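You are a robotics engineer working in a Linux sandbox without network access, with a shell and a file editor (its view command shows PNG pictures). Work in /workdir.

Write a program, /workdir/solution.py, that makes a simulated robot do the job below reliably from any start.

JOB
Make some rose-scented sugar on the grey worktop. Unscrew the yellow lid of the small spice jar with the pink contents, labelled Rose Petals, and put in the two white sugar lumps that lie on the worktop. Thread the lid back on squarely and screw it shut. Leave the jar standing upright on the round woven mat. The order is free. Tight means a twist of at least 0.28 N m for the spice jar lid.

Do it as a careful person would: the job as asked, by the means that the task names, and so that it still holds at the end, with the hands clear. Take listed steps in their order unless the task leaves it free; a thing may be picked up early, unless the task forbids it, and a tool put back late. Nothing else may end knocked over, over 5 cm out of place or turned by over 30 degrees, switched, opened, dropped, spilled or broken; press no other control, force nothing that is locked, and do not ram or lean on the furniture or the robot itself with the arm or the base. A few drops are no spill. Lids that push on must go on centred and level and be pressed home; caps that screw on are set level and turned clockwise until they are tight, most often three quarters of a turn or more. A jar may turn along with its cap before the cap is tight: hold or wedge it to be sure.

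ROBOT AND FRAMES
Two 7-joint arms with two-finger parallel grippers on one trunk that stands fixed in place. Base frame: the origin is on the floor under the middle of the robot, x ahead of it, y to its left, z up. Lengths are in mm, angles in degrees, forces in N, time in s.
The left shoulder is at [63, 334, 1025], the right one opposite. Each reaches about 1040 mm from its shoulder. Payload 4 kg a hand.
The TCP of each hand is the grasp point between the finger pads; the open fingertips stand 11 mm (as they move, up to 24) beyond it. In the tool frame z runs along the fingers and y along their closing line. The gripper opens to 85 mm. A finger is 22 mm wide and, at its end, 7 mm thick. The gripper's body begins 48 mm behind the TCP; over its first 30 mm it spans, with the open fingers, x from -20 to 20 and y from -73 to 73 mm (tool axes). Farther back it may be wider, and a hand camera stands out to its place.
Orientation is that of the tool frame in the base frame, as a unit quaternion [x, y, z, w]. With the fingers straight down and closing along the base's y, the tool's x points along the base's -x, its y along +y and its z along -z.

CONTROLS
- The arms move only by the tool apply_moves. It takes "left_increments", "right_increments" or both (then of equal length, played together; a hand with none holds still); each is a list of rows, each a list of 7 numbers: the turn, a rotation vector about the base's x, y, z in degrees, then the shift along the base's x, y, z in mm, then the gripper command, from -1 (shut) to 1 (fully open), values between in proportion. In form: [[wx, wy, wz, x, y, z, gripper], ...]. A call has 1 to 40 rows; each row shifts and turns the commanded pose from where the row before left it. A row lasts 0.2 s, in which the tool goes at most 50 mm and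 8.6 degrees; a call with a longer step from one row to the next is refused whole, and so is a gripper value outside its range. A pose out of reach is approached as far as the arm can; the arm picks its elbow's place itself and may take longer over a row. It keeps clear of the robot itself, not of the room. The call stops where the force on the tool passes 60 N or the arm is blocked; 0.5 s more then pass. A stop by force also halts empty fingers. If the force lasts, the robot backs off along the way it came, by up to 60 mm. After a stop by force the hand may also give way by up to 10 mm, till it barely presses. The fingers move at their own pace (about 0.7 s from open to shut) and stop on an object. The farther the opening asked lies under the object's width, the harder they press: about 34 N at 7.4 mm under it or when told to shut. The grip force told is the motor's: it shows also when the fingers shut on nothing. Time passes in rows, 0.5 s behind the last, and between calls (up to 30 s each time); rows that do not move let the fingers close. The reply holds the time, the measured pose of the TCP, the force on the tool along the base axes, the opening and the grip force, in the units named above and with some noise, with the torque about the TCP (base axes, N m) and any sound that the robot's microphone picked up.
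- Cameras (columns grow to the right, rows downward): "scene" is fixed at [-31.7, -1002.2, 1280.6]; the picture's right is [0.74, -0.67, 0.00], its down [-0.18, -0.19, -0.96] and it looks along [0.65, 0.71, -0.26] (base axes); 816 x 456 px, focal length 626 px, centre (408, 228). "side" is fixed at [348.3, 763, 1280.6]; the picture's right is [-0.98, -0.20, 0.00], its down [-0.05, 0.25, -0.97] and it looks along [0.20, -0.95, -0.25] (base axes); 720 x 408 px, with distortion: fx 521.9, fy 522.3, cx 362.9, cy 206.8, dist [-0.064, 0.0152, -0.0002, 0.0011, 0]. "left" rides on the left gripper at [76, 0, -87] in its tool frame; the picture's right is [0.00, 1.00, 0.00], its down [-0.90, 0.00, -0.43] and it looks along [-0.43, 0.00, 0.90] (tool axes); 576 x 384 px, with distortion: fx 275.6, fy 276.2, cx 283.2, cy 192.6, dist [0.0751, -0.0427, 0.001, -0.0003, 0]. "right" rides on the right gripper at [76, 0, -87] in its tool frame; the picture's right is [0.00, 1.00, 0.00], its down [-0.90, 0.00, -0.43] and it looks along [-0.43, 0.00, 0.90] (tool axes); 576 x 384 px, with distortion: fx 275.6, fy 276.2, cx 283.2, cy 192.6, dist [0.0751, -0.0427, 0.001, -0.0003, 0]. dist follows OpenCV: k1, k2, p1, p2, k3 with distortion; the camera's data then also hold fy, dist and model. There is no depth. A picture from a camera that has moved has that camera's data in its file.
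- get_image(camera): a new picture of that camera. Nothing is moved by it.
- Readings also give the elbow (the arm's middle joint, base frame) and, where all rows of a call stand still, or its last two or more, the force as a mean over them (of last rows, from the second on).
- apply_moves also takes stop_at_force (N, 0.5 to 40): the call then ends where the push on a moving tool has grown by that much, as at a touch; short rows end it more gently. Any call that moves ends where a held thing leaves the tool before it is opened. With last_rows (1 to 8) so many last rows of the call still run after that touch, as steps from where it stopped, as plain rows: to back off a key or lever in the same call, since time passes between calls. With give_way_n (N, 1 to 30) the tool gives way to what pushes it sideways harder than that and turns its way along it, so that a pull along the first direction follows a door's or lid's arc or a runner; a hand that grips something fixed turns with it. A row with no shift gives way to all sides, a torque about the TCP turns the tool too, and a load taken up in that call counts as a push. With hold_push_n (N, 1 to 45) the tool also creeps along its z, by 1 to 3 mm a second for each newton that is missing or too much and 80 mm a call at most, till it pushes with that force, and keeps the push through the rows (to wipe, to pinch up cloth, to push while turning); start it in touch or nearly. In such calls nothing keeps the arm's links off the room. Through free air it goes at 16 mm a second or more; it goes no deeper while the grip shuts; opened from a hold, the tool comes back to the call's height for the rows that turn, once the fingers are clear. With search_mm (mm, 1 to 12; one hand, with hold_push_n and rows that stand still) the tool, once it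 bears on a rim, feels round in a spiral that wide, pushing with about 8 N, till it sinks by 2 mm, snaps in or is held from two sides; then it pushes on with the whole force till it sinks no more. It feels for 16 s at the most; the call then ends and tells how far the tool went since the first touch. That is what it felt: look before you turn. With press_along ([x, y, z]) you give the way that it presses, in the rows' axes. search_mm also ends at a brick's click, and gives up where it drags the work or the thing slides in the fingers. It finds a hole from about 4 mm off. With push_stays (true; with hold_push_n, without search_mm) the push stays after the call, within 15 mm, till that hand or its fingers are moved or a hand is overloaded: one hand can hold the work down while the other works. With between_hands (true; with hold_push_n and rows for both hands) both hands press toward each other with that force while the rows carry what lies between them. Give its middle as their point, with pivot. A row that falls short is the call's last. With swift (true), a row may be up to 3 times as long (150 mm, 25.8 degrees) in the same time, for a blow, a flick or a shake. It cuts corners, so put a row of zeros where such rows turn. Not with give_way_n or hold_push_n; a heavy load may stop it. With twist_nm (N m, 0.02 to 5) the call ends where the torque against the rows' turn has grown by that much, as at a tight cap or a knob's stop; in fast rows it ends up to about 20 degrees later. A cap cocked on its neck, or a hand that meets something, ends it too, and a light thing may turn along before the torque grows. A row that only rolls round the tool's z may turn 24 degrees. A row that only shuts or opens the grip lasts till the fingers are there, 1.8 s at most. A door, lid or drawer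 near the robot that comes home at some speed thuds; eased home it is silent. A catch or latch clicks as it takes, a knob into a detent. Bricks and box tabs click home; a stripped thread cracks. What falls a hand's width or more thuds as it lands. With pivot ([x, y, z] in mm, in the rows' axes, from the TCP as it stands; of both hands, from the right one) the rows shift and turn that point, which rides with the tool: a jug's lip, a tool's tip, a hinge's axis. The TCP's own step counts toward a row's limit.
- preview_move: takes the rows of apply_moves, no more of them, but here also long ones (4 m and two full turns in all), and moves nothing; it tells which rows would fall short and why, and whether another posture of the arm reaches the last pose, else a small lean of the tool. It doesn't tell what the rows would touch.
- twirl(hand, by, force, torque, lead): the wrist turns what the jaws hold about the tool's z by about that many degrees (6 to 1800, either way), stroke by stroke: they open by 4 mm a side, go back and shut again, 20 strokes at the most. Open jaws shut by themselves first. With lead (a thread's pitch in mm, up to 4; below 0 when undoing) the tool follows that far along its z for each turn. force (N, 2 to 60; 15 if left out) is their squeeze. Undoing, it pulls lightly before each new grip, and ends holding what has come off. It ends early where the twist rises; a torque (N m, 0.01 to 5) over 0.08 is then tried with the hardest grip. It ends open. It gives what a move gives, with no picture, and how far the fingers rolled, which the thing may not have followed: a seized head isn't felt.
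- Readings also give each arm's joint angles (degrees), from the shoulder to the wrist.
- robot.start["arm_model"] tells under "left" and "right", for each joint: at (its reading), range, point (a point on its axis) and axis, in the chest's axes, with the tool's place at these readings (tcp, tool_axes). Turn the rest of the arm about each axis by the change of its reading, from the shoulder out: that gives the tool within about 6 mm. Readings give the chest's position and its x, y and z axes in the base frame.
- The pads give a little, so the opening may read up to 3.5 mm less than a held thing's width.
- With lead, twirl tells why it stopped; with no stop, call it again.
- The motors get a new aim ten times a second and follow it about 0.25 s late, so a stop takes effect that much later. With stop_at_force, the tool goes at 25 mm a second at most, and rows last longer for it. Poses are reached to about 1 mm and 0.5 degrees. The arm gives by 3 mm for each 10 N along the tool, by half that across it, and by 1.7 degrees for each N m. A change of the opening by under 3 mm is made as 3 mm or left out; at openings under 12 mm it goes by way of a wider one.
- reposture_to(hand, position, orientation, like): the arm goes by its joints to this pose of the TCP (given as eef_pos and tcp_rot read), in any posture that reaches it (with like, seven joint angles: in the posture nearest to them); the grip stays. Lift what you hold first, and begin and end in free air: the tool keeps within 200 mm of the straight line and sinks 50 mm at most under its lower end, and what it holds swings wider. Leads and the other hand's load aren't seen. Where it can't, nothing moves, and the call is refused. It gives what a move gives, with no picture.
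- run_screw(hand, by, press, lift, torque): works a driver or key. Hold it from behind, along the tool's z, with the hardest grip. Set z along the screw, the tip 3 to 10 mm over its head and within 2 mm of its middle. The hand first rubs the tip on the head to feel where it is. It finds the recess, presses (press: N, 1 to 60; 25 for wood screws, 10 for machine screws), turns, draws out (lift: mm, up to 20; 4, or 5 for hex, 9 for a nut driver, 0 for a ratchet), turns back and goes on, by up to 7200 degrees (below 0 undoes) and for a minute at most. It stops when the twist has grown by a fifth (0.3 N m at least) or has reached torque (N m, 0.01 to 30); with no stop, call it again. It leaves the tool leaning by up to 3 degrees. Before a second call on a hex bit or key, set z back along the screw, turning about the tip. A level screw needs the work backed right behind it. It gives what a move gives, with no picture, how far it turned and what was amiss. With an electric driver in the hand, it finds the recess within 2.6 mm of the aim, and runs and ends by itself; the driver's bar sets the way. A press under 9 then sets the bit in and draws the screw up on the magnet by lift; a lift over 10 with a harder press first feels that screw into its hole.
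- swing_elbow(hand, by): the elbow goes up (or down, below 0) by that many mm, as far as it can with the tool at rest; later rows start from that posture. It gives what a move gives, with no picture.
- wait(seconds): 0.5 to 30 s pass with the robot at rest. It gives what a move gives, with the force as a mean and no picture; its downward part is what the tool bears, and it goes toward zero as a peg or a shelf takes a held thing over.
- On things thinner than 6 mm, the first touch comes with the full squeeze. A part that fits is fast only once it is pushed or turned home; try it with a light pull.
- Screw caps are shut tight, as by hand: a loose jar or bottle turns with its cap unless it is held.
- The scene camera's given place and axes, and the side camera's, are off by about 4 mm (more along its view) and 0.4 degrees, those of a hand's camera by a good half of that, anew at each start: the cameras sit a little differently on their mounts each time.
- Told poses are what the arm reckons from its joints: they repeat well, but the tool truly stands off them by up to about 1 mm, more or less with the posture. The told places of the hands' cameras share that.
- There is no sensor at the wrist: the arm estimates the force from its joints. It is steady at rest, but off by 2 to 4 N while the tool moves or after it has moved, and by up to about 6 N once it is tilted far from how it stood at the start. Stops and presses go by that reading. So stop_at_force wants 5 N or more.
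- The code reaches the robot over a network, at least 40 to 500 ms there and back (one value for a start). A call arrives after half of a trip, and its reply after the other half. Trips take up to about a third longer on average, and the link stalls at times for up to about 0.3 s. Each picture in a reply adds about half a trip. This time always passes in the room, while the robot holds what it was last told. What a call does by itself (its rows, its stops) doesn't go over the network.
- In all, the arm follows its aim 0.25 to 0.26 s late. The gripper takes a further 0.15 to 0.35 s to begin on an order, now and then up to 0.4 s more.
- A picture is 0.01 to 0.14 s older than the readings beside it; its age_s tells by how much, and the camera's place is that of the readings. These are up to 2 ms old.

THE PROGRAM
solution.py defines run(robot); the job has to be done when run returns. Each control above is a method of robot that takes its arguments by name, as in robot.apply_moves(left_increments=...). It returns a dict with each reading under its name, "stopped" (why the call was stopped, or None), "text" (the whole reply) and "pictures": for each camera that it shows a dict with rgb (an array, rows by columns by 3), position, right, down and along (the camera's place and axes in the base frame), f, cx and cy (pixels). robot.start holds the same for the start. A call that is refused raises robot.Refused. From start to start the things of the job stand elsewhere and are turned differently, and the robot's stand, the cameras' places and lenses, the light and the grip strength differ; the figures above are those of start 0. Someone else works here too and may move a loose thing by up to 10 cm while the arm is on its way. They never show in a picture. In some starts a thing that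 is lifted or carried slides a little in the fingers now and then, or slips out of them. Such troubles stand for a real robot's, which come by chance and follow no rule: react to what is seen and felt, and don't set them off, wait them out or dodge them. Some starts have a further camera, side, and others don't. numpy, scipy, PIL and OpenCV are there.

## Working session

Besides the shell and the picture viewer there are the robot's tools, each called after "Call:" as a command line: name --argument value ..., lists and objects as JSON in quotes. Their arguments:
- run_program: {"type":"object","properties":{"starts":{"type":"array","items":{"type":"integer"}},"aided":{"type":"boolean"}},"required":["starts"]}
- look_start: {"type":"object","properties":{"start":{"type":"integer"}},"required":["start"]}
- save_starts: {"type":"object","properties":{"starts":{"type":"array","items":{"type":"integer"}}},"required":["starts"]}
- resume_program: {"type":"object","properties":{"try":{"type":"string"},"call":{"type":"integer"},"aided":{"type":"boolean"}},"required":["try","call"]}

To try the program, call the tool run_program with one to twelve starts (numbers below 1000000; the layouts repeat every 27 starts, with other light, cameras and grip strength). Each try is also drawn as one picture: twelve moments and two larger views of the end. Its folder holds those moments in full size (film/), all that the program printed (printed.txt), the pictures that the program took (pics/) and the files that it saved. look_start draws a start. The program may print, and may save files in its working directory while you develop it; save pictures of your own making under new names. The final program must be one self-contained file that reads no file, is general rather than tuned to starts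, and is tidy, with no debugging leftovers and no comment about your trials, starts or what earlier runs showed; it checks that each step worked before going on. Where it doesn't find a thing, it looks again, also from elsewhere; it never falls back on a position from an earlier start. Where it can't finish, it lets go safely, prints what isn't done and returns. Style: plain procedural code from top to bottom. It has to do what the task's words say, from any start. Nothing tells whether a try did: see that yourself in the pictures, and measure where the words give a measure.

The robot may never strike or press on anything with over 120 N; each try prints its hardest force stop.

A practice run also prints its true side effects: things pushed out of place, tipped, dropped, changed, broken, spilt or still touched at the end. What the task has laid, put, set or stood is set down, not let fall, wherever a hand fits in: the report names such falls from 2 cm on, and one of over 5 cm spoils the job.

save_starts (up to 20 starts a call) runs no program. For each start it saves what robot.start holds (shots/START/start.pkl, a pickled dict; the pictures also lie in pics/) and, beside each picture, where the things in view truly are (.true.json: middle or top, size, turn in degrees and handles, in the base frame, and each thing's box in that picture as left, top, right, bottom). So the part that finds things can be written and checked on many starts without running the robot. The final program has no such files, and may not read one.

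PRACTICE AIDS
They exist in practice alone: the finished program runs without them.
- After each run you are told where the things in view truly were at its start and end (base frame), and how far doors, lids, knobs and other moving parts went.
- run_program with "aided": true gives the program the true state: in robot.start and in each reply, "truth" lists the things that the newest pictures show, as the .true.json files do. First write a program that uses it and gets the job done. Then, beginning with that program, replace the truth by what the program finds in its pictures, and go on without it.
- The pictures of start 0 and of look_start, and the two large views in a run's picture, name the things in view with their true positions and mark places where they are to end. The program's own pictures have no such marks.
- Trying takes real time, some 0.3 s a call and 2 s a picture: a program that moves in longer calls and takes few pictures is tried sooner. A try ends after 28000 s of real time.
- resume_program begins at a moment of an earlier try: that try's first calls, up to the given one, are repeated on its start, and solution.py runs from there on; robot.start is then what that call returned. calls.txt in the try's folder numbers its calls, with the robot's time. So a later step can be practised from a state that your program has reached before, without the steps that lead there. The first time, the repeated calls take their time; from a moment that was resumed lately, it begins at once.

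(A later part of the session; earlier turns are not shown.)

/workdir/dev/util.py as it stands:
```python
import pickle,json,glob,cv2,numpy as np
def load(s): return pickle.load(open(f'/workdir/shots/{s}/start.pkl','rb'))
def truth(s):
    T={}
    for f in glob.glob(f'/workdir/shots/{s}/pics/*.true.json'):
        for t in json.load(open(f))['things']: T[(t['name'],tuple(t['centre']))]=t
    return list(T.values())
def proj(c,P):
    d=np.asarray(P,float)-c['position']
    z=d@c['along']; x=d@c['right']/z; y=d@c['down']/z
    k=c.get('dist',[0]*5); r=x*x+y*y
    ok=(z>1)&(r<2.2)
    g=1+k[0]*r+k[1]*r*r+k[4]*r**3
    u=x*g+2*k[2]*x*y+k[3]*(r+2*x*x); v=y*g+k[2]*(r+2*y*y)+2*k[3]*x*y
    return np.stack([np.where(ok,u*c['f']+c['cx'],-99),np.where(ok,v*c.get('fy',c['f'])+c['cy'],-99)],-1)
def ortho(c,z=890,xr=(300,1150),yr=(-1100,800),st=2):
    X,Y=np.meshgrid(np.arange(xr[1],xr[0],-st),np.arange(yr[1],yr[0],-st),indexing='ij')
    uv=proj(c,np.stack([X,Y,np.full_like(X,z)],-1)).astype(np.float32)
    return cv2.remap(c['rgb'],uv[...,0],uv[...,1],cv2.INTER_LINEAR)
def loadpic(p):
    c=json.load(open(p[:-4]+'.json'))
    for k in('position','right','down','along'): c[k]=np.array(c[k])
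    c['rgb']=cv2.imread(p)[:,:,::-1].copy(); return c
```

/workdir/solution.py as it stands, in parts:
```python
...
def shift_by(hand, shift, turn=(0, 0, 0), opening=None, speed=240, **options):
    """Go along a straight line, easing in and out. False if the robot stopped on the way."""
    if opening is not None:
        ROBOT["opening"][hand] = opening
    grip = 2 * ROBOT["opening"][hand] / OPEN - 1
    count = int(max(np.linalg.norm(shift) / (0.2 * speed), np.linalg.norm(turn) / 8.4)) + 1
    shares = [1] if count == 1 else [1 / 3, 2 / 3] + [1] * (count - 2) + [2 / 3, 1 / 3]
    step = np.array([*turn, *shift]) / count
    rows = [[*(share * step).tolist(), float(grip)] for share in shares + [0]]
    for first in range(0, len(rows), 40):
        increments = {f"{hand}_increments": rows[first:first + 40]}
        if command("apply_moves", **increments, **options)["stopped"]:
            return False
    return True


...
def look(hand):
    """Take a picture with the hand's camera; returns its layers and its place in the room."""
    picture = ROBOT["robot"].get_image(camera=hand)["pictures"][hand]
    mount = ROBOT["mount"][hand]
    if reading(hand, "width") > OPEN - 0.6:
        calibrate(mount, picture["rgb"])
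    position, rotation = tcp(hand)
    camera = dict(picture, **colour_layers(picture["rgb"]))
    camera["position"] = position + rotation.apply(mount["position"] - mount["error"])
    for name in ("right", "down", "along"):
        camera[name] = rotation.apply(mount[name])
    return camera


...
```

Call:
run_program --starts '[597622,642343,162576,557708]' --aided false

```text
start 597622: the program ran to its end; ended at 345 s after 152 calls; force stops 0; side effects: none; picture: runs/031_start597622/film.png
truly, at the start (base frame, mm): spice jar middle [973.0, -412.0, 935.0], turned 178.0 degrees; woven table mat middle [625.0, -230.0, 894.0], turned -90.0 degrees; sugar lump middle [431.0, -220.0, 897.0], turned 164.0 degrees; sugar lump middle [615.0, 106.0, 897.0], turned 175.0 degrees; dishwasher program dial middle [408.0, 40.0, 772.0], turned to 0.0 degrees (shut 0.0, open 240.0); dishwasher power button middle [417.0, 100.0, 766.0], slid to -0.0 (shut 0.0, open 2.0)
truly, at the end (base frame, mm): spice jar middle [623.0, -226.0, 943.0], turned -166.0 degrees; woven table mat middle [625.0, -231.0, 894.0], turned -90.0 degrees; sugar lump middle [623.0, -226.0, 924.0], turned -173.0 degrees; sugar lump middle [622.0, -228.0, 909.0], turned -161.0 degrees; spice jar lid middle [815.0, -480.0, 976.0], turned -69.0 degrees; spice jar lid middle [623.0, -226.0, 984.0], turned 101.0 degrees; spice jar middle [815.0, -480.0, 935.0], turned -69.0 degrees; spice jar lid middle [825.0, -630.0, 976.0], turned -81.0 degrees; spice jar middle [825.0, -630.0, 935.0], turned -81.0 degrees; cutlery drawer middle [628.0, -493.0, 708.0], slid to 0.0 (shut 0.0, open 368.0); coffee grinder speed dial middle [839.0, -790.0, 986.0], turned to 0.0 degrees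 (shut 0.0, open 120.0)
truly, parts that move: dishwasher program dial turns from 0 (shut) to 240 (open) degrees: 0 at the start, 0 to 0 on the way, 0 at the end; dishwasher power button slides from 0 (shut) to 2 (open) mm: -0 at the start, -0 to -0 on the way, -0 at the end; extractor switch turns from -8 (shut) to 8 (open) degrees: -8 at the start, -8 to -8 on the way, -8 at the end; dishwasher start button slides from 0 (shut) to 2 (open) mm: -0 at the start, -0 to -0 on the way, -0 at the end; coffee grinder speed dial turns from 0 (shut) to 120 (open) degrees: 0 at the start, 0 to 0 on the way, 0 at the end; cutlery drawer slides from 0 (shut) to 368 (open) mm: 0 at the start, 0 to 0 on the way, 0 at the end
The job is done.

start 642343: the program ran to its end; ended at 353 s after 156 calls; force stops 0; side effects: none; picture: runs/031_start642343/film.png
truly, at the start (base frame, mm): spice jar middle [1003.0, -291.0, 935.0], turned -164.0 degrees; woven table mat middle [529.0, -149.0, 894.0], turned -1.0 degrees; sugar lump middle [613.0, -401.0, 897.0], turned -120.0 degrees; sugar lump middle [537.0, 31.0, 897.0], turned 124.0 degrees; dishwasher program dial middle [408.0, 90.0, 772.0], turned to 0.0 degrees (shut 0.0, open 240.0); dishwasher power button middle [417.0, 150.0, 766.0], slid to -0.0 (shut 0.0, open 2.0)
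truly, at the end (base frame, mm): spice jar middle [531.0, -150.0, 943.0], turned -151.0 degrees; woven table mat middle [530.0, -151.0, 894.0], turned -1.0 degrees; sugar lump middle [531.0, -149.0, 909.0], turned -70.0 degrees; sugar lump middle [536.0, -152.0, 924.0], turned 102.0 degrees; spice jar lid middle [531.0, -150.0, 984.0], turned 120.0 degrees; spice jar lid middle [890.0, -441.0, 976.0], turned -81.0 degrees; coffee grinder speed dial middle [839.0, -740.0, 986.0], turned to 0.0 degrees (shut 0.0, open 120.0); spice jar middle [890.0, -441.0, 935.0], turned -81.0 degrees; spice jar lid middle [880.0, -291.0, 976.0], turned -69.0 degrees; cutlery drawer middle [628.0, -443.0, 708.0], slid to 0.0 (shut 0.0, open 368.0); coffee grinder middle [910.0, -740.0, 1045.0], turned -90.0 degrees
truly, parts that move: dishwasher program dial turns from 0 (shut) to 240 (open) degrees: 0 at the start, 0 to 0 on the way, 0 at the end; dishwasher power button slides from 0 (shut) to 2 (open) mm: -0 at the start, -0 to -0 on the way, -0 at the end; extractor switch turns from -8 (shut) to 8 (open) degrees: -8 at the start, -8 to -8 on the way, -8 at the end; dishwasher start button slides from 0 (shut) to 2 (open) mm: -0 at the start, -0 to -0 on the way, -0 at the end; coffee grinder speed dial turns from 0 (shut) to 120 (open) degrees: 0 at the start, 0 to 0 on the way, 0 at the end; cutlery drawer slides from 0 (shut) to 368 (open) mm: 0 at the start, 0 to 0 on the way, 0 at the end; serving tool drawer slides from 0 (shut) to 368 (open) mm: 0 at the start, 0 to 0 on the way, 0 at the end
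The job is done.

start 162576: the program ran to its end; ended at 338 s after 152 calls; force stops 0; side effects: none; picture: runs/031_start162576/film.png
truly, at the start (base frame, mm): spice jar middle [941.0, -538.0, 935.0], turned 162.0 degrees; woven table mat middle [627.0, 29.0, 894.0], turned 13.0 degrees; sugar lump middle [575.0, -134.0, 897.0], turned -118.0 degrees; sugar lump middle [620.0, 225.0, 897.0], turned 176.0 degrees; dishwasher program dial middle [408.0, 90.0, 772.0], turned to 0.0 degrees (shut 0.0, open 240.0); dishwasher power button middle [417.0, 150.0, 766.0], slid to -0.0 (shut 0.0, open 2.0); dishwasher start button middle [417.0, -190.0, 766.0], slid to -0.0 (shut 0.0, open 2.0)
truly, at the end (base frame, mm): spice jar middle [600.0, 49.0, 943.0], turned -150.0 degrees; woven table mat middle [628.0, 30.0, 894.0], turned 13.0 degrees; sugar lump middle [599.0, 49.0, 909.0], turned -109.0 degrees; sugar lump middle [610.0, 47.0, 924.0], turned 166.0 degrees; hanging mug middle [887.0, 509.0, 1317.0], turned -90.0 degrees; spice jar lid middle [890.0, -395.0, 976.0], turned -81.0 degrees; coffee grinder speed dial middle [839.0, -740.0, 986.0], turned to 0.0 degrees (shut 0.0, open 120.0); spice jar middle [890.0, -395.0, 935.0], turned -81.0 degrees; cutlery drawer middle [628.0, -443.0, 708.0], slid to 0.0 (shut 0.0, open 368.0); coffee grinder middle [910.0, -740.0, 1045.0], turned -90.0 degrees
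truly, parts that move: dishwasher program dial turns from 0 (shut) to 240 (open) degrees: 0 at the start, 0 to 0 on the way, 0 at the end; dishwasher power button slides from 0 (shut) to 2 (open) mm: -0 at the start, -0 to -0 on the way, -0 at the end; dishwasher start button slides from 0 (shut) to 2 (open) mm: -0 at the start, -0 to -0 on the way, -0 at the end; extractor switch turns from -8 (shut) to 8 (open) degrees: -8 at the start, -8 to -8 on the way, -8 at the end; coffee grinder speed dial turns from 0 (shut) to 120 (open) degrees: 0 at the start, 0 to 0 on the way, 0 at the end; cutlery drawer slides from 0 (shut) to 368 (open) mm: 0 at the start, 0 to 0 on the way, 0 at the end
The job is done.

start 557708: the program ran to its end; ended at 432 s after 198 calls; force stops 0; side effects: none; picture: runs/031_start557708/film.png
truly, at the start (base frame, mm): spice jar middle [958.0, -261.0, 935.0], turned 116.0 degrees; woven table mat middle [644.0, 117.0, 894.0], turned 151.0 degrees; sugar lump middle [759.0, -142.0, 897.0], turned 153.0 degrees; sugar lump middle [455.0, -130.0, 897.0], turned 102.0 degrees; dishwasher program dial middle [408.0, 90.0, 772.0], turned to 0.0 degrees (shut 0.0, open 240.0); dishwasher power button middle [417.0, 150.0, 766.0], slid to -0.0 (shut 0.0, open 2.0); dishwasher start button middle [417.0, -190.0, 766.0], slid to -0.0 (shut 0.0, open 2.0)
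truly, at the end (base frame, mm): spice jar middle [611.0, 129.0, 943.0], turned 144.0 degrees; woven table mat middle [645.0, 119.0, 894.0], turned 151.0 degrees; sugar lump middle [609.0, 129.0, 909.0], turned 127.0 degrees; sugar lump middle [606.0, 137.0, 924.0], turned 152.0 degrees; spice jar lid middle [890.0, -449.0, 976.0], turned -81.0 degrees; coffee grinder speed dial middle [839.0, -740.0, 986.0], turned to 0.0 degrees (shut 0.0, open 120.0); spice jar lid middle [611.0, 130.0, 984.0], turned 61.0 degrees; spice jar middle [890.0, -449.0, 935.0], turned -81.0 degrees; spice jar lid middle [880.0, -299.0, 976.0], turned -69.0 degrees; cutlery drawer middle [628.0, -443.0, 708.0], slid to 0.0 (shut 0.0, open 368.0); coffee grinder middle [910.0, -740.0, 1045.0], turned -90.0 degrees; spice jar middle [880.0, -299.0, 935.0], turned -69.0 degrees
truly, parts that move: dishwasher program dial turns from 0 (shut) to 240 (open) degrees: 0 at the start, 0 to 0 on the way, 0 at the end; dishwasher power button slides from 0 (shut) to 2 (open) mm: -0 at the start, -0 to -0 on the way, -0 at the end; dishwasher start button slides from 0 (shut) to 2 (open) mm: -0 at the start, -0 to -0 on the way, -0 at the end; extractor switch turns from -8 (shut) to 8 (open) degrees: -8 at the start, -8 to -8 on the way, -8 at the end; coffee grinder speed dial turns from 0 (shut) to 120 (open) degrees: 0 at the start, 0 to 0 on the way, 0 at the end; cutlery drawer slides from 0 (shut) to 368 (open) mm: 0 at the start, 0 to 0 on the way, 0 at the end
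The job is done.
```

```bash
cd /workdir; cmp solution.py dev/main_v031.py && echo "solution.py = v031"
```

```text
solution.py = v031
```

Call:
run_program --starts '[48712,857911,225891,722110,276260,974028,437167,145341,477685,478307,779522,922245]' --aided false

```text
start 48712: the program ran to its end; ended at 360 s after 153 calls; force stops 0; side effects: none; picture: runs/032_start48712/film.png
truly, at the start (base frame, mm): spice jar middle [973.0, -412.0, 935.0], turned 178.0 degrees; woven table mat middle [625.0, -230.0, 894.0], turned -90.0 degrees; sugar lump middle [431.0, -220.0, 897.0], turned 164.0 degrees; sugar lump middle [615.0, 106.0, 897.0], turned 175.0 degrees; dishwasher program dial middle [408.0, 40.0, 772.0], turned to 0.0 degrees (shut 0.0, open 240.0); dishwasher power button middle [417.0, 100.0, 766.0], slid to -0.0 (shut 0.0, open 2.0); dishwasher start button middle [417.0, -240.0, 766.0], slid to -0.0 (shut 0.0, open 2.0)
truly, at the end (base frame, mm): spice jar middle [621.0, -229.0, 943.0], turned -167.0 degrees; woven table mat middle [626.0, -231.0, 894.0], turned -90.0 degrees; sugar lump middle [620.0, -228.0, 924.0], turned -173.0 degrees; sugar lump middle [621.0, -228.0, 909.0], turned -169.0 degrees; spice jar lid middle [815.0, -480.0, 976.0], turned -69.0 degrees; spice jar lid middle [621.0, -229.0, 984.0], turned 101.0 degrees; spice jar middle [815.0, -480.0, 935.0], turned -69.0 degrees; spice jar lid middle [825.0, -630.0, 976.0], turned -81.0 degrees; spice jar middle [825.0, -630.0, 935.0], turned -81.0 degrees; hanging mug middle [887.0, 459.0, 1317.0], turned -90.0 degrees; hanging mug middle [887.0, 599.0, 1317.0], turned -90.0 degrees; cutlery drawer middle [628.0, -493.0, 708.0],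 slid to 0.0 (shut 0.0, open 368.0); coffee grinder speed dial middle [839.0, -790.0, 986.0], turned to 0.0 degrees (shut 0.0, open 120.0)
truly, parts that move: dishwasher program dial turns from 0 (shut) to 240 (open) degrees: 0 at the start, 0 to 0 on the way, 0 at the end; dishwasher power button slides from 0 (shut) to 2 (open) mm: -0 at the start, -0 to -0 on the way, -0 at the end; dishwasher start button slides from 0 (shut) to 2 (open) mm: -0 at the start, -0 to -0 on the way, -0 at the end; extractor switch turns from -8 (shut) to 8 (open) degrees: -8 at the start, -8 to -8 on the way, -8 at the end; coffee grinder speed dial turns from 0 (shut) to 120 (open) degrees: 0 at the start, 0 to 0 on the way, 0 at the end; cutlery drawer slides from 0 (shut) to 368 (open) mm: 0 at the start, 0 to 0 on the way, 0 at the end
The job is done.

start 857911: the program ran to its end; ended at 341 s after 153 calls; force stops 0; side effects: none; picture: runs/032_start857911/film.png
truly, at the start (base frame, mm): spice jar middle [1003.0, -291.0, 935.0], turned -164.0 degrees; woven table mat middle [529.0, -149.0, 894.0], turned -1.0 degrees; sugar lump middle [613.0, -401.0, 897.0], turned -120.0 degrees; sugar lump middle [537.0, 31.0, 897.0], turned 124.0 degrees; dishwasher program dial middle [408.0, 90.0, 772.0], turned to 0.0 degrees (shut 0.0, open 240.0); dishwasher start button middle [417.0, -190.0, 766.0], slid to -0.0 (shut 0.0, open 2.0); dishwasher power button middle [417.0, 150.0, 766.0], slid to -0.0 (shut 0.0, open 2.0)
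truly, at the end (base frame, mm): spice jar middle [529.0, -148.0, 943.0], turned -150.0 degrees; woven table mat middle [529.0, -151.0, 894.0], turned -1.0 degrees; sugar lump middle [528.0, -148.0, 909.0], turned -73.0 degrees; sugar lump middle [522.0, -144.0, 924.0], turned 103.0 degrees; spice jar lid middle [529.0, -148.0, 984.0], turned 120.0 degrees; spice jar lid middle [890.0, -441.0, 976.0], turned -81.0 degrees; coffee grinder speed dial middle [839.0, -740.0, 986.0], turned to 0.0 degrees (shut 0.0, open 120.0); spice jar middle [890.0, -441.0, 935.0], turned -81.0 degrees; spice jar lid middle [880.0, -291.0, 976.0], turned -69.0 degrees; coffee grinder middle [910.0, -740.0, 1045.0], turned -90.0 degrees
truly, parts that move: dishwasher program dial turns from 0 (shut) to 240 (open) degrees: 0 at the start, 0 to 0 on the way, 0 at the end; dishwasher start button slides from 0 (shut) to 2 (open) mm: -0 at the start, -0 to -0 on the way, -0 at the end; dishwasher power button slides from 0 (shut) to 2 (open) mm: -0 at the start, -0 to -0 on the way, -0 at the end; extractor switch turns from -8 (shut) to 8 (open) degrees: -8 at the start, -8 to -8 on the way, -8 at the end; coffee grinder speed dial turns from 0 (shut) to 120 (open) degrees: 0 at the start, 0 to 0 on the way, 0 at the end
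The job is done.

start 225891: the program ran to its end; ended at 367 s after 156 calls; force stops 0; side effects: none; picture: runs/032_start225891/film.png
truly, at the start (base frame, mm): spice jar middle [941.0, -538.0, 935.0], turned 162.0 degrees; woven table mat middle [627.0, 29.0, 894.0], turned 13.0 degrees; sugar lump middle [575.0, -134.0, 897.0], turned -118.0 degrees; sugar lump middle [620.0, 225.0, 897.0], turned 176.0 degrees; dishwasher program dial middle [408.0, 90.0, 772.0], turned to 0.0 degrees (shut 0.0, open 240.0); dishwasher start button middle [417.0, -190.0, 766.0], slid to -0.0 (shut 0.0, open 2.0); dishwasher power button middle [417.0, 150.0, 766.0], slid to -0.0 (shut 0.0, open 2.0)
truly, at the end (base frame, mm): spice jar middle [597.0, 46.0, 943.0], turned -152.0 degrees; woven table mat middle [628.0, 30.0, 894.0], turned 13.0 degrees; sugar lump middle [597.0, 46.0, 909.0], turned -117.0 degrees; sugar lump middle [599.0, 46.0, 924.0], turned 149.0 degrees; hanging mug middle [887.0, 509.0, 1317.0], turned -90.0 degrees; spice jar lid middle [890.0, -395.0, 976.0], turned -81.0 degrees; coffee grinder speed dial middle [839.0, -740.0, 986.0], turned to 0.0 degrees (shut 0.0, open 120.0); hanging mug middle [887.0, 649.0, 1317.0], turned -90.0 degrees; spice jar middle [890.0, -395.0, 935.0], turned -81.0 degrees
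truly, parts that move: dishwasher program dial turns from 0 (shut) to 240 (open) degrees: 0 at the start, 0 to 0 on the way, 0 at the end; dishwasher start button slides from 0 (shut) to 2 (open) mm: -0 at the start, -0 to -0 on the way, -0 at the end; dishwasher power button slides from 0 (shut) to 2 (open) mm: -0 at the start, -0 to -0 on the way, -0 at the end; extractor switch turns from -8 (shut) to 8 (open) degrees: -8 at the start, -8 to -8 on the way, -8 at the end; coffee grinder speed dial turns from 0 (shut) to 120 (open) degrees: 0 at the start, 0 to 0 on the way, 0 at the end
The job is done.

start 722110: the program ran to its end; ended at 376 s after 151 calls; force stops 0; side effects: none; picture: runs/032_start722110/film.png
truly, at the start (base frame, mm): spice jar middle [956.0, -413.0, 935.0], turned -5.0 degrees; woven table mat middle [690.0, -221.0, 894.0], turned -90.0 degrees; sugar lump middle [531.0, -437.0, 897.0], turned -92.0 degrees; sugar lump middle [750.0, -7.0, 897.0], turned 67.0 degrees; dishwasher program dial middle [408.0, 90.0, 772.0], turned to 0.0 degrees (shut 0.0, open 240.0); dishwasher start button middle [417.0, -190.0, 766.0], slid to -0.0 (shut 0.0, open 2.0); dishwasher power button middle [417.0, 150.0, 766.0], slid to -0.0 (shut 0.0, open 2.0)
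truly, at the end (base frame, mm): spice jar middle [658.0, -230.0, 943.0], turned 2.0 degrees; woven table mat middle [691.0, -222.0, 894.0], turned -90.0 degrees; sugar lump middle [657.0, -230.0, 909.0], turned -91.0 degrees; sugar lump middle [658.0, -233.0, 924.0], turned 4.0 degrees; spice jar lid middle [658.0, -230.0, 984.0], turned -88.0 degrees; spice jar lid middle [880.0, -471.0, 976.0], turned -69.0 degrees; hanging mug middle [887.0, 509.0, 1317.0], turned -90.0 degrees; spice jar middle [880.0, -471.0, 935.0], turned -69.0 degrees; spice jar lid middle [890.0, -621.0, 976.0], turned -81.0 degrees; coffee grinder speed dial middle [839.0, -740.0, 986.0], turned to 0.0 degrees (shut 0.0, open 120.0); hanging mug middle [887.0, 649.0, 1317.0], turned -90.0 degrees; spice jar middle [890.0, -621.0, 935.0], turned -81.0 degrees; coffee grinder middle [910.0, -740.0, 1045.0], turned -90.0 degrees
truly, parts that move: dishwasher program dial turns from 0 (shut) to 240 (open) degrees: 0 at the start, 0 to 0 on the way, 0 at the end; dishwasher start button slides from 0 (shut) to 2 (open) mm: -0 at the start, -0 to -0 on the way, -0 at the end; dishwasher power button slides from 0 (shut) to 2 (open) mm: -0 at the start, -0 to -0 on the way, -0 at the end; extractor switch turns from -8 (shut) to 8 (open) degrees: -8 at the start, -8 to -8 on the way, -8 at the end; coffee grinder speed dial turns from 0 (shut) to 120 (open) degrees: 0 at the start, 0 to 0 on the way, 0 at the end
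The job is done.

start 276260: the program ran to its end; ended at 336 s after 155 calls; force stops 0; side effects: none; picture: runs/032_start276260/film.png
truly, at the start (base frame, mm): spice jar middle [958.0, -261.0, 935.0], turned 116.0 degrees; woven table mat middle [644.0, 117.0, 894.0], turned 152.0 degrees; sugar lump middle [759.0, -142.0, 897.0], turned 153.0 degrees; sugar lump middle [455.0, -130.0, 897.0], turned 102.0 degrees; dishwasher program dial middle [408.0, 90.0, 772.0], turned to 0.0 degrees (shut 0.0, open 240.0); dishwasher power button middle [417.0, 150.0, 766.0], slid to -0.0 (shut 0.0, open 2.0)
truly, at the end (base frame, mm): spice jar middle [609.0, 130.0, 943.0], turned 146.0 degrees; woven table mat middle [645.0, 118.0, 894.0], turned 151.0 degrees; sugar lump middle [607.0, 129.0, 909.0], turned 133.0 degrees; sugar lump middle [601.0, 127.0, 924.0], turned 158.0 degrees; hanging mug middle [887.0, 509.0, 1317.0], turned -90.0 degrees; spice jar lid middle [890.0, -449.0, 976.0], turned -81.0 degrees; spice jar lid middle [609.0, 130.0, 984.0], turned 57.0 degrees; hanging mug middle [887.0, 649.0, 1317.0], turned -90.0 degrees; spice jar middle [890.0, -449.0, 935.0], turned -81.0 degrees; spice jar lid middle [880.0, -299.0, 976.0], turned -69.0 degrees
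truly, parts that move: dishwasher program dial turns from 0 (shut) to 240 (open) degrees: 0 at the start, 0 to 0 on the way, 0 at the end; dishwasher power button slides from 0 (shut) to 2 (open) mm: -0 at the start, -0 to -0 on the way, -0 at the end; extractor switch turns from -8 (shut) to 8 (open) degrees: -8 at the start, -8 to -8 on the way, -8 at the end
The job is done.

start 974028: the program ran to its end; ended at 339 s after 152 calls; force stops 0; side effects: none; picture: runs/032_start974028/film.png
truly, at the start (base frame, mm): spice jar middle [913.0, -533.0, 935.0], turned -36.0 degrees; woven table mat middle [601.0, 32.0, 894.0], turned 20.0 degrees; sugar lump middle [682.0, -345.0, 897.0], turned -143.0 degrees; sugar lump middle [711.0, 224.0, 897.0], turned -12.0 degrees
truly, at the end (base frame, mm): spice jar middle [572.0, 53.0, 943.0], turned 21.0 degrees; woven table mat middle [603.0, 34.0, 894.0], turned 20.0 degrees; sugar lump middle [571.0, 52.0, 909.0], turned -138.0 degrees; sugar lump middle [575.0, 52.0, 924.0], turned -30.0 degrees; hanging mug middle [887.0, 509.0, 1317.0], turned -90.0 degrees; spice jar lid middle [890.0, -383.0, 976.0], turned -81.0 degrees; coffee grinder speed dial middle [839.0, -740.0, 986.0], turned to 0.0 degrees (shut 0.0, open 120.0); spice jar middle [890.0, -383.0, 935.0], turned -81.0 degrees; cutlery drawer middle [628.0, -443.0, 708.0], slid to 0.0 (shut 0.0, open 368.0); coffee grinder middle [910.0, -740.0, 1045.0], turned -90.0 degrees
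truly, parts that move: extractor switch turns from -8 (shut) to 8 (open) degrees: -8 at the start, -8 to -8 on the way, -8 at the end; dishwasher program dial turns from 0 (shut) to 240 (open) degrees: 0 at the start, 0 to 0 on the way, 0 at the end; coffee grinder speed dial turns from 0 (shut) to 120 (open) degrees: 0 at the start, 0 to 0 on the way, 0 at the end; cutlery drawer slides from 0 (shut) to 368 (open) mm: 0 at the start, 0 to 0 on the way, 0 at the end; serving tool drawer slides from 0 (shut) to 368 (open) mm: 0 at the start, 0 to 0 on the way, 0 at the end
The job is done.

start 437167: the program ran to its end; ended at 328 s after 156 calls; force stops 0; side effects: none; picture: runs/032_start437167/film.png
truly, at the start (base frame, mm): spice jar middle [919.0, 184.0, 935.0], turned 134.0 degrees; woven table mat middle [593.0, 480.0, 894.0], turned -45.0 degrees; sugar lump middle [644.0, 292.0, 897.0], turned -27.0 degrees; sugar lump middle [413.0, 423.0, 897.0], turned -66.0 degrees; left oven knob middle [194.0, -490.0, 770.0], turned to 0.0 degrees (shut 0.0, open 180.0)
truly, at the end (base frame, mm): spice jar middle [574.0, 456.0, 943.0], turned 162.0 degrees; woven table mat middle [594.0, 481.0, 894.0], turned -45.0 degrees; sugar lump middle [572.0, 456.0, 924.0], turned 14.0 degrees; sugar lump middle [574.0, 457.0, 909.0], turned -76.0 degrees; spice jar lid middle [574.0, 456.0, 984.0], turned 72.0 degrees; tissue box middle [756.0, 615.0, 926.0], turned -40.0 degrees
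truly, parts that move: left oven knob turns from 0 (shut) to 180 (open) degrees: 0 at the start, 0 to 0 on the way, 0 at the end; extractor switch turns from -8 (shut) to 8 (open) degrees: -8 at the start, -8 to -8 on the way, -8 at the end; dishwasher start button slides from 0 (shut) to 2 (open) mm: -0 at the start, -0 to -0 on the way, -0 at the end; coffee grinder speed dial turns from 0 (shut) to 120 (open) degrees: 0 at the start, 0 to 0 on the way, 0 at the end; cutlery drawer slides from 0 (shut) to 368 (open) mm: 0 at the start, 0 to 0 on the way, 0 at the end; air fryer temperature dial turns from 0 (shut) to 270 (open) degrees: 0 at the start, 0 to 0 on the way, 0 at the end; air fryer basket slides from 0 (shut) to 195 (open) mm: 0 at the start, 0 to 0 on the way, 0 at the end; dishwasher program dial turns from 0 (shut) to 240 (open) degrees: 0 at the start, 0 to 0 on the way, 0 at the end
The job is done.

start 145341: the program ran to its end; ended at 381 s after 150 calls; force stops 0; side effects: none; picture: runs/032_start145341/film.png
truly, at the start (base frame, mm): spice jar middle [810.0, -601.0, 935.0], turned -163.0 degrees; woven table mat middle [530.0, -119.0, 894.0], turned 103.0 degrees; sugar lump middle [428.0, -522.0, 897.0], turned -101.0 degrees; sugar lump middle [725.0, 120.0, 897.0], turned 35.0 degrees; dishwasher start button middle [417.0, -190.0, 766.0], slid to -0.0 (shut 0.0, open 2.0); dishwasher program dial middle [408.0, 90.0, 772.0], turned to 0.0 degrees (shut 0.0, open 240.0)
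truly, at the end (base frame, mm): spice jar middle [534.0, -115.0, 943.0], turned -118.0 degrees; woven table mat middle [531.0, -120.0, 894.0], turned 103.0 degrees; sugar lump middle [535.0, -119.0, 924.0], turned -69.0 degrees; sugar lump middle [534.0, -115.0, 909.0], turned 40.0 degrees; spice jar lid middle [890.0, -526.0, 976.0], turned -81.0 degrees; spice jar lid middle [880.0, -376.0, 976.0], turned -69.0 degrees; spice jar middle [890.0, -526.0, 935.0], turned -81.0 degrees; coffee grinder speed dial middle [839.0, -740.0, 986.0], turned to 0.0 degrees (shut 0.0, open 120.0); spice jar lid middle [534.0, -115.0, 984.0], turned 151.0 degrees; spice jar middle [880.0, -376.0, 935.0], turned -69.0 degrees; cutlery drawer middle [628.0, -443.0, 708.0], slid to 0.0 (shut 0.0, open 368.0)
truly, parts that move: dishwasher start button slides from 0 (shut) to 2 (open) mm: -0 at the start, -0 to -0 on the way, -0 at the end; dishwasher program dial turns from 0 (shut) to 240 (open) degrees: 0 at the start, 0 to 0 on the way, 0 at the end; extractor switch turns from -8 (shut) to 8 (open) degrees: -8 at the start, -8 to -8 on the way, -8 at the end; coffee grinder speed dial turns from 0 (shut) to 120 (open) degrees: 0 at the start, 0 to 0 on the way, 0 at the end; air fryer temperature dial turns from 0 (shut) to 270 (open) degrees: 0 at the start, 0 to 0 on the way, 0 at the end; cutlery drawer slides from 0 (shut) to 368 (open) mm: 0 at the start, 0 to 0 on the way, 0 at the end; air fryer basket slides from 0 (shut) to 195 (open) mm: 0 at the start, 0 to 0 on the way, 0 at the end
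The job is done.

start 477685: the program ran to its end; ended at 349 s after 153 calls; force stops 0; side effects: none; picture: runs/032_start477685/film.png
truly, at the start (base frame, mm): spice jar middle [782.0, -518.0, 935.0], turned -53.0 degrees; woven table mat middle [607.0, 84.0, 894.0], turned 96.0 degrees; sugar lump middle [643.0, -304.0, 897.0], turned 109.0 degrees; sugar lump middle [549.0, -123.0, 897.0], turned 89.0 degrees; dishwasher program dial middle [458.0, 140.0, 772.0], turned to 0.0 degrees (shut 0.0, open 240.0); dishwasher start button middle [467.0, -140.0, 766.0], slid to -0.0 (shut 0.0, open 2.0); dishwasher power button middle [467.0, 200.0, 766.0], slid to -0.0 (shut 0.0, open 2.0)
truly, at the end (base frame, mm): spice jar middle [578.0, 93.0, 943.0], turned -6.0 degrees; woven table mat middle [608.0, 85.0, 894.0], turned 96.0 degrees; sugar lump middle [577.0, 92.0, 909.0], turned 125.0 degrees; sugar lump middle [577.0, 94.0, 924.0], turned 56.0 degrees; coffee grinder speed dial middle [889.0, -690.0, 986.0], turned to 0.0 degrees (shut 0.0, open 120.0); spice jar lid middle [940.0, -471.0, 976.0], turned -81.0 degrees; hanging mug middle [937.0, 559.0, 1317.0], turned -90.0 degrees; spice jar lid middle [578.0, 93.0, 984.0], turned -94.0 degrees
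truly, parts that move: dishwasher program dial turns from 0 (shut) to 240 (open) degrees: 0 at the start, 0 to 0 on the way, 0 at the end; dishwasher start button slides from 0 (shut) to 2 (open) mm: -0 at the start, -0 to -0 on the way, -0 at the end; dishwasher power button slides from 0 (shut) to 2 (open) mm: -0 at the start, -0 to -0 on the way, -0 at the end; coffee grinder speed dial turns from 0 (shut) to 120 (open) degrees: 0 at the start, 0 to 0 on the way, 0 at the end; cutlery drawer slides from 0 (shut) to 368 (open) mm: 0 at the start, 0 to 0 on the way, 0 at the end; extractor switch turns from -8 (shut) to 8 (open) degrees: -8 at the start, -8 to -8 on the way, -8 at the end; air fryer temperature dial turns from 0 (shut) to 270 (open) degrees: 0 at the start, 0 to 0 on the way, 0 at the end; air fryer basket slides from 0 (shut) to 195 (open) mm: 0 at the start, 0 to 0 on the way, 0 at the end
The job is done.

start 478307: the program ran to its end; ended at 375 s after 153 calls; force stops 0; side effects: none; picture: runs/032_start478307/film.png
truly, at the start (base frame, mm): spice jar middle [829.0, -362.0, 935.0], turned -161.0 degrees; woven table mat middle [592.0, -160.0, 894.0], turned -111.0 degrees; sugar lump middle [826.0, -261.0, 897.0], turned 174.0 degrees; sugar lump middle [648.0, 202.0, 897.0], turned 8.0 degrees; dishwasher start button middle [417.0, -190.0, 766.0], slid to -0.0 (shut 0.0, open 2.0)
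truly, at the end (base frame, mm): spice jar middle [592.0, -160.0, 943.0], turned -146.0 degrees; woven table mat middle [592.0, -162.0, 894.0], turned -111.0 degrees; sugar lump middle [595.0, -161.0, 909.0], turned -164.0 degrees; sugar lump middle [588.0, -163.0, 924.0], turned -41.0 degrees; spice jar lid middle [592.0, -160.0, 984.0], turned 127.0 degrees; hanging mug middle [887.0, 509.0, 1317.0], turned -90.0 degrees; hanging mug middle [887.0, 649.0, 1317.0], turned -90.0 degrees; spice jar lid middle [943.0, -430.0, 976.0], turned -69.0 degrees; cutlery drawer middle [628.0, -443.0, 708.0], slid to 0.0 (shut 0.0, open 368.0); coffee grinder middle [910.0, -740.0, 1045.0], turned -90.0 degrees; spice jar lid middle [953.0, -580.0, 976.0], turned -81.0 degrees
truly, parts that move: dishwasher start button slides from 0 (shut) to 2 (open) mm: -0 at the start, -0 to -0 on the way, -0 at the end; extractor switch turns from -8 (shut) to 8 (open) degrees: -8 at the start, -8 to -8 on the way, -8 at the end; dishwasher power button slides from 0 (shut) to 2 (open) mm: -0 at the start, -0 to -0 on the way, -0 at the end; dishwasher program dial turns from 0 (shut) to 240 (open) degrees: 0 at the start, 0 to 0 on the way, 0 at the end; cutlery drawer slides from 0 (shut) to 368 (open) mm: 0 at the start, 0 to 0 on the way, 0 at the end; coffee grinder speed dial turns from 0 (shut) to 120 (open) degrees: 0 at the start, 0 to 0 on the way, 0 at the end
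The job is done.

start 779522: the program ran to its end; ended at 411 s after 189 calls; force stops 0; side effects: none; picture: runs/032_start779522/film.png
truly, at the start (base frame, mm): spice jar middle [709.0, -457.0, 935.0], turned -29.0 degrees; woven table mat middle [731.0, -18.0, 894.0], turned 117.0 degrees; sugar lump middle [448.0, -374.0, 897.0], turned -13.0 degrees; sugar lump middle [470.0, 125.0, 897.0], turned 63.0 degrees; dishwasher program dial middle [408.0, 90.0, 772.0], turned to 0.0 degrees (shut 0.0, open 240.0); dishwasher start button middle [417.0, -190.0, 766.0], slid to -0.0 (shut 0.0, open 2.0); dishwasher power button middle [417.0, 150.0, 766.0], slid to -0.0 (shut 0.0, open 2.0)
truly, at the end (base frame, mm): spice jar middle [731.0, -15.0, 943.0], turned 8.0 degrees; woven table mat middle [731.0, -18.0, 894.0], turned 117.0 degrees; sugar lump middle [726.0, -7.0, 924.0], turned 34.0 degrees; sugar lump middle [731.0, -16.0, 909.0], turned 31.0 degrees; coffee grinder speed dial middle [839.0, -740.0, 986.0], turned to 0.0 degrees (shut 0.0, open 120.0)
truly, parts that move: dishwasher program dial turns from 0 (shut) to 240 (open) degrees: 0 at the start, 0 to 0 on the way, 0 at the end; dishwasher start button slides from 0 (shut) to 2 (open) mm: -0 at the start, -0 to -0 on the way, -0 at the end; dishwasher power button slides from 0 (shut) to 2 (open) mm: -0 at the start, -0 to -0 on the way, -0 at the end; extractor switch turns from -8 (shut) to 8 (open) degrees: -8 at the start, -8 to -8 on the way, -8 at the end; coffee grinder speed dial turns from 0 (shut) to 120 (open) degrees: 0 at the start, 0 to 0 on the way, 0 at the end
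The job is done.

start 922245: the program ran to its end; ended at 307 s after 149 calls; force stops 0; side effects: none; picture: runs/032_start922245/film.png
truly, at the start (base frame, mm): spice jar middle [680.0, -383.0, 935.0], turned 67.0 degrees; woven table mat middle [619.0, -180.0, 894.0], turned -90.0 degrees; sugar lump middle [465.0, -221.0, 897.0], turned 122.0 degrees; sugar lump middle [567.0, 46.0, 897.0], turned -113.0 degrees; dishwasher program dial middle [408.0, 90.0, 772.0], turned to 0.0 degrees (shut 0.0, open 240.0); spice jar lid middle [680.0, -383.0, 976.0], turned 67.0 degrees; dishwasher start button middle [417.0, -190.0, 766.0], slid to -0.0 (shut 0.0, open 2.0); dishwasher power button middle [417.0, 150.0, 766.0], slid to -0.0 (shut 0.0, open 2.0)
truly, at the end (base frame, mm): spice jar middle [609.0, -178.0, 943.0], turned 93.0 degrees; woven table mat middle [620.0, -181.0, 894.0], turned -90.0 degrees; sugar lump middle [610.0, -178.0, 909.0], turned 103.0 degrees; sugar lump middle [607.0, -170.0, 924.0], turned -165.0 degrees; spice jar lid middle [809.0, -430.0, 976.0], turned -69.0 degrees; spice jar lid middle [819.0, -580.0, 976.0], turned -81.0 degrees; spice jar middle [809.0, -430.0, 935.0], turned -69.0 degrees; spice jar middle [819.0, -580.0, 935.0], turned -81.0 degrees; spice jar lid middle [609.0, -178.0, 984.0], turned -3.0 degrees; hanging mug middle [887.0, 509.0, 1317.0], turned -90.0 degrees; coffee grinder speed dial middle [839.0, -740.0, 986.0], turned to 0.0 degrees (shut 0.0, open 120.0); hanging mug middle [887.0, 649.0, 1317.0], turned -90.0 degrees; coffee grinder middle [910.0, -740.0, 1045.0], turned -90.0 degrees
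truly, parts that move: dishwasher program dial turns from 0 (shut) to 240 (open) degrees: 0 at the start, 0 to 0 on the way, 0 at the end; dishwasher start button slides from 0 (shut) to 2 (open) mm: -0 at the start, -0 to -0 on the way, -0 at the end; dishwasher power button slides from 0 (shut) to 2 (open) mm: -0 at the start, -0 to -0 on the way, -0 at the end; coffee grinder speed dial turns from 0 (shut) to 120 (open) degrees: 0 at the start, 0 to 0 on the way, 0 at the end
The job is done.
```

```bash
cd /workdir/dev; python - <<'EOF'
import glob,cv2,numpy as np
from util import loadpic,proj
E={'031_start597622':(623,-226),'031_start642343':(531,-150),'031_start162576':(600,49),'031_start557708':(611,129),'032_start48712':(621,-229),'032_start857911':(529,-148),'032_start225891':(597,46),'032_start722110':(658,-230),'032_start276260':(609,130),'032_start974028':(572,53),'032_start437167':(574,456),'032_start145341':(534,-115),'032_start477685':(578,93),'032_start478307':(592,-160),'032_start779522':(731,-15),'032_start922245':(609,-178)}
ims=[]
for r,xy in E.items():
    P=np.array([*xy,950.]); best=None
    for f in sorted(glob.glob(f'/workdir/runs/{r}/pics/*.png'))[-4:]:
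        c=loadpic(f); uv=proj(c,P); d=P-c['position']
        if 40<uv[0]<536 and 40<uv[1]<240:
            s=np.hypot(*d[:2])/abs(d[2])
            if best is None or abs(s-1)<best[0]: best=(abs(s-1),c,uv,d)
    _,c,uv,d=best; n=int(190*c['f']/(d@c['along']))
    im=cv2.resize(cv2.getRectSubPix(c['rgb'],(n,n),tuple(uv)),(150,150),interpolation=cv2.INTER_CUBIC); cv2.putText(im,r[9:],(2,12),0,.45,(0,255,0),1); ims.append(im)
cv2.imwrite('ends.png',np.vstack([np.hstack(ims[:8]),np.hstack(ims[8:])])[:,:,::-1])
for r in E: print(r[9:],len(glob.glob(f'/workdir/runs/{r}/pics/*_[lr]*.png'))-2,end='; ')
rows=[]
for r in('031_start557708','032_start779522'):
    t=[]
    for f in sorted(glob.glob(f'/workdir/runs/{r}/pics/*_[lr]*.png'))[6:-4]:
        im=cv2.resize(cv2.imread(f),(144,96),interpolation=cv2.INTER_AREA); cv2.putText(im,f.split('/')[-1][:5],(2,11),0,.4,(0,255,0),1); t.append(im)
    while len(t)%10: t.append(0*t[0])
    rows+=[np.hstack(t[i:i+10]) for i in range(0,len(t),10)]+[np.full((8,1440,3),255,np.uint8)]
cv2.imwrite('extra.png',np.vstack(rows))
EOF
```

```text
597622 32; 642343 32; 162576 33; 557708 41; 48712 32; 857911 32; 225891 33; 722110 32; 276260 32; 974028 32; 437167 34; 145341 32; 477685 32; 478307 32; 779522 45; 922245 32; 
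```

View /workdir/dev/ends.png

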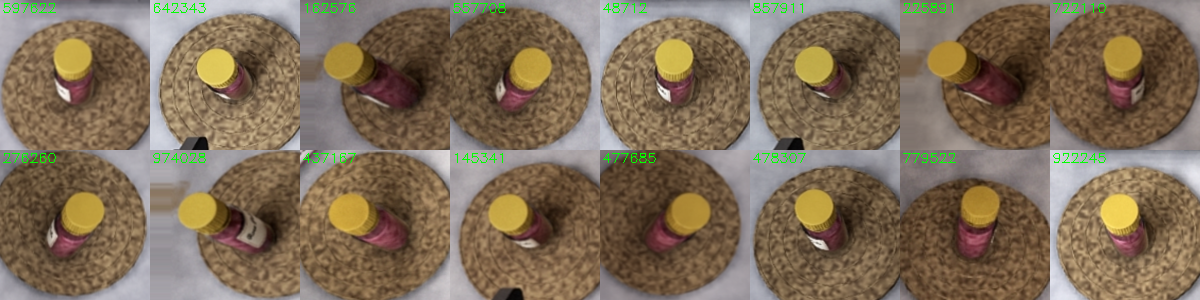

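View /workdir/dev/extra.png

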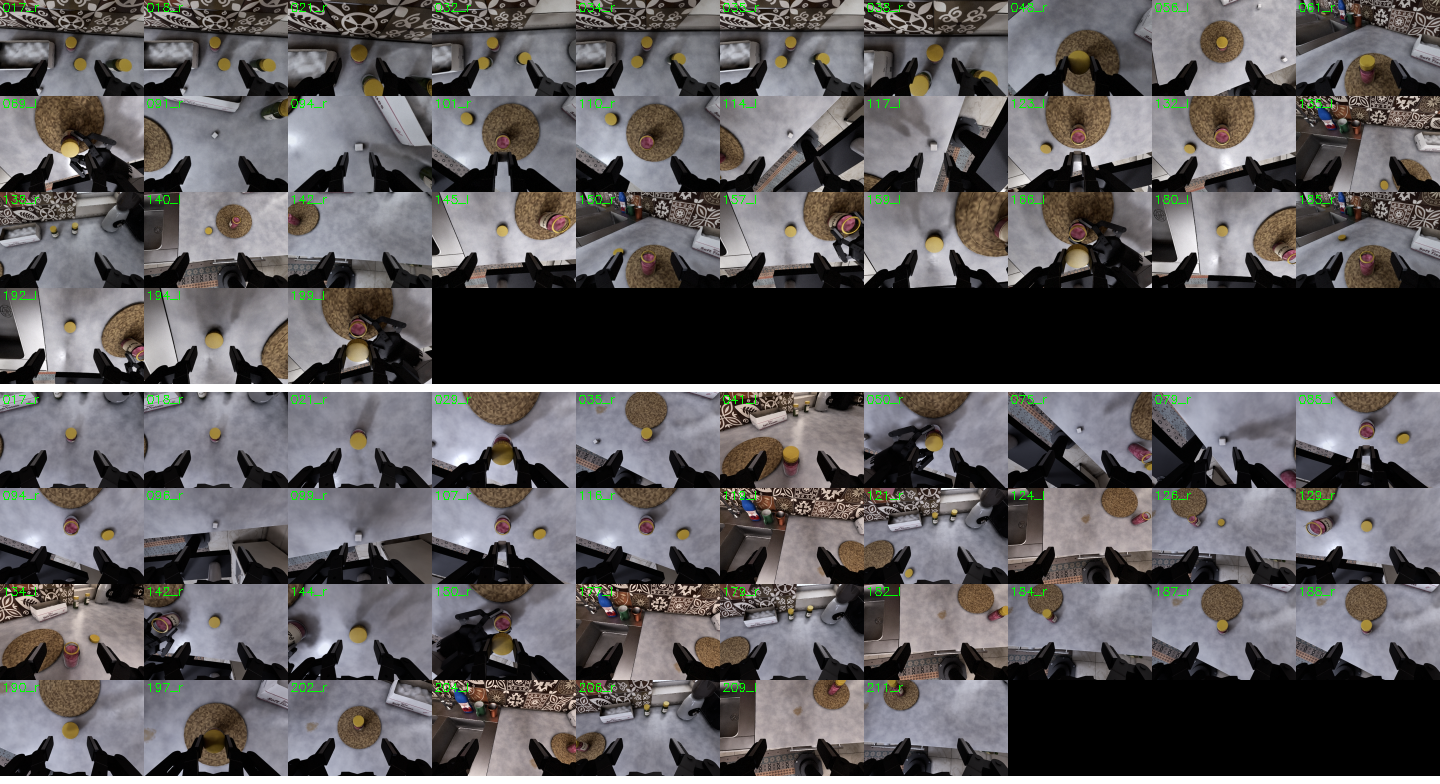

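```bash
cd /workdir; sed -n '16,29p' runs/031_start557708/calls.txt | sed 's/apply_moves/m/; s/get_image/img/; s/ s / /' | tr '\n' ';'; echo; cmp solution.py runs/032_start922245/solution.py && cmp solution.py runs/031_start557708/solution.py && echo "solution.py is the file that was tried"; wc -l solution.py; grep -c -i 'truth\|open(\|pickle\|imwrite\|debug\|inject' solution.py; cat runs/03[12]_start*/printed.txt | sort | uniq -c
```

```text
16 35.0 img;17 38.0 m;18 39.1 m;19 41.0 m;20 42.1 m;21 43.9 m;22 45.8 m;23 47.1 m;24 48.8 m;25 49.0 img;26 50.2 m;27 50.4 img;28 50.8 img;29 52.6 m;
solution.py is the file that was tried
1270 solution.py
0
     16 The job is done.
```

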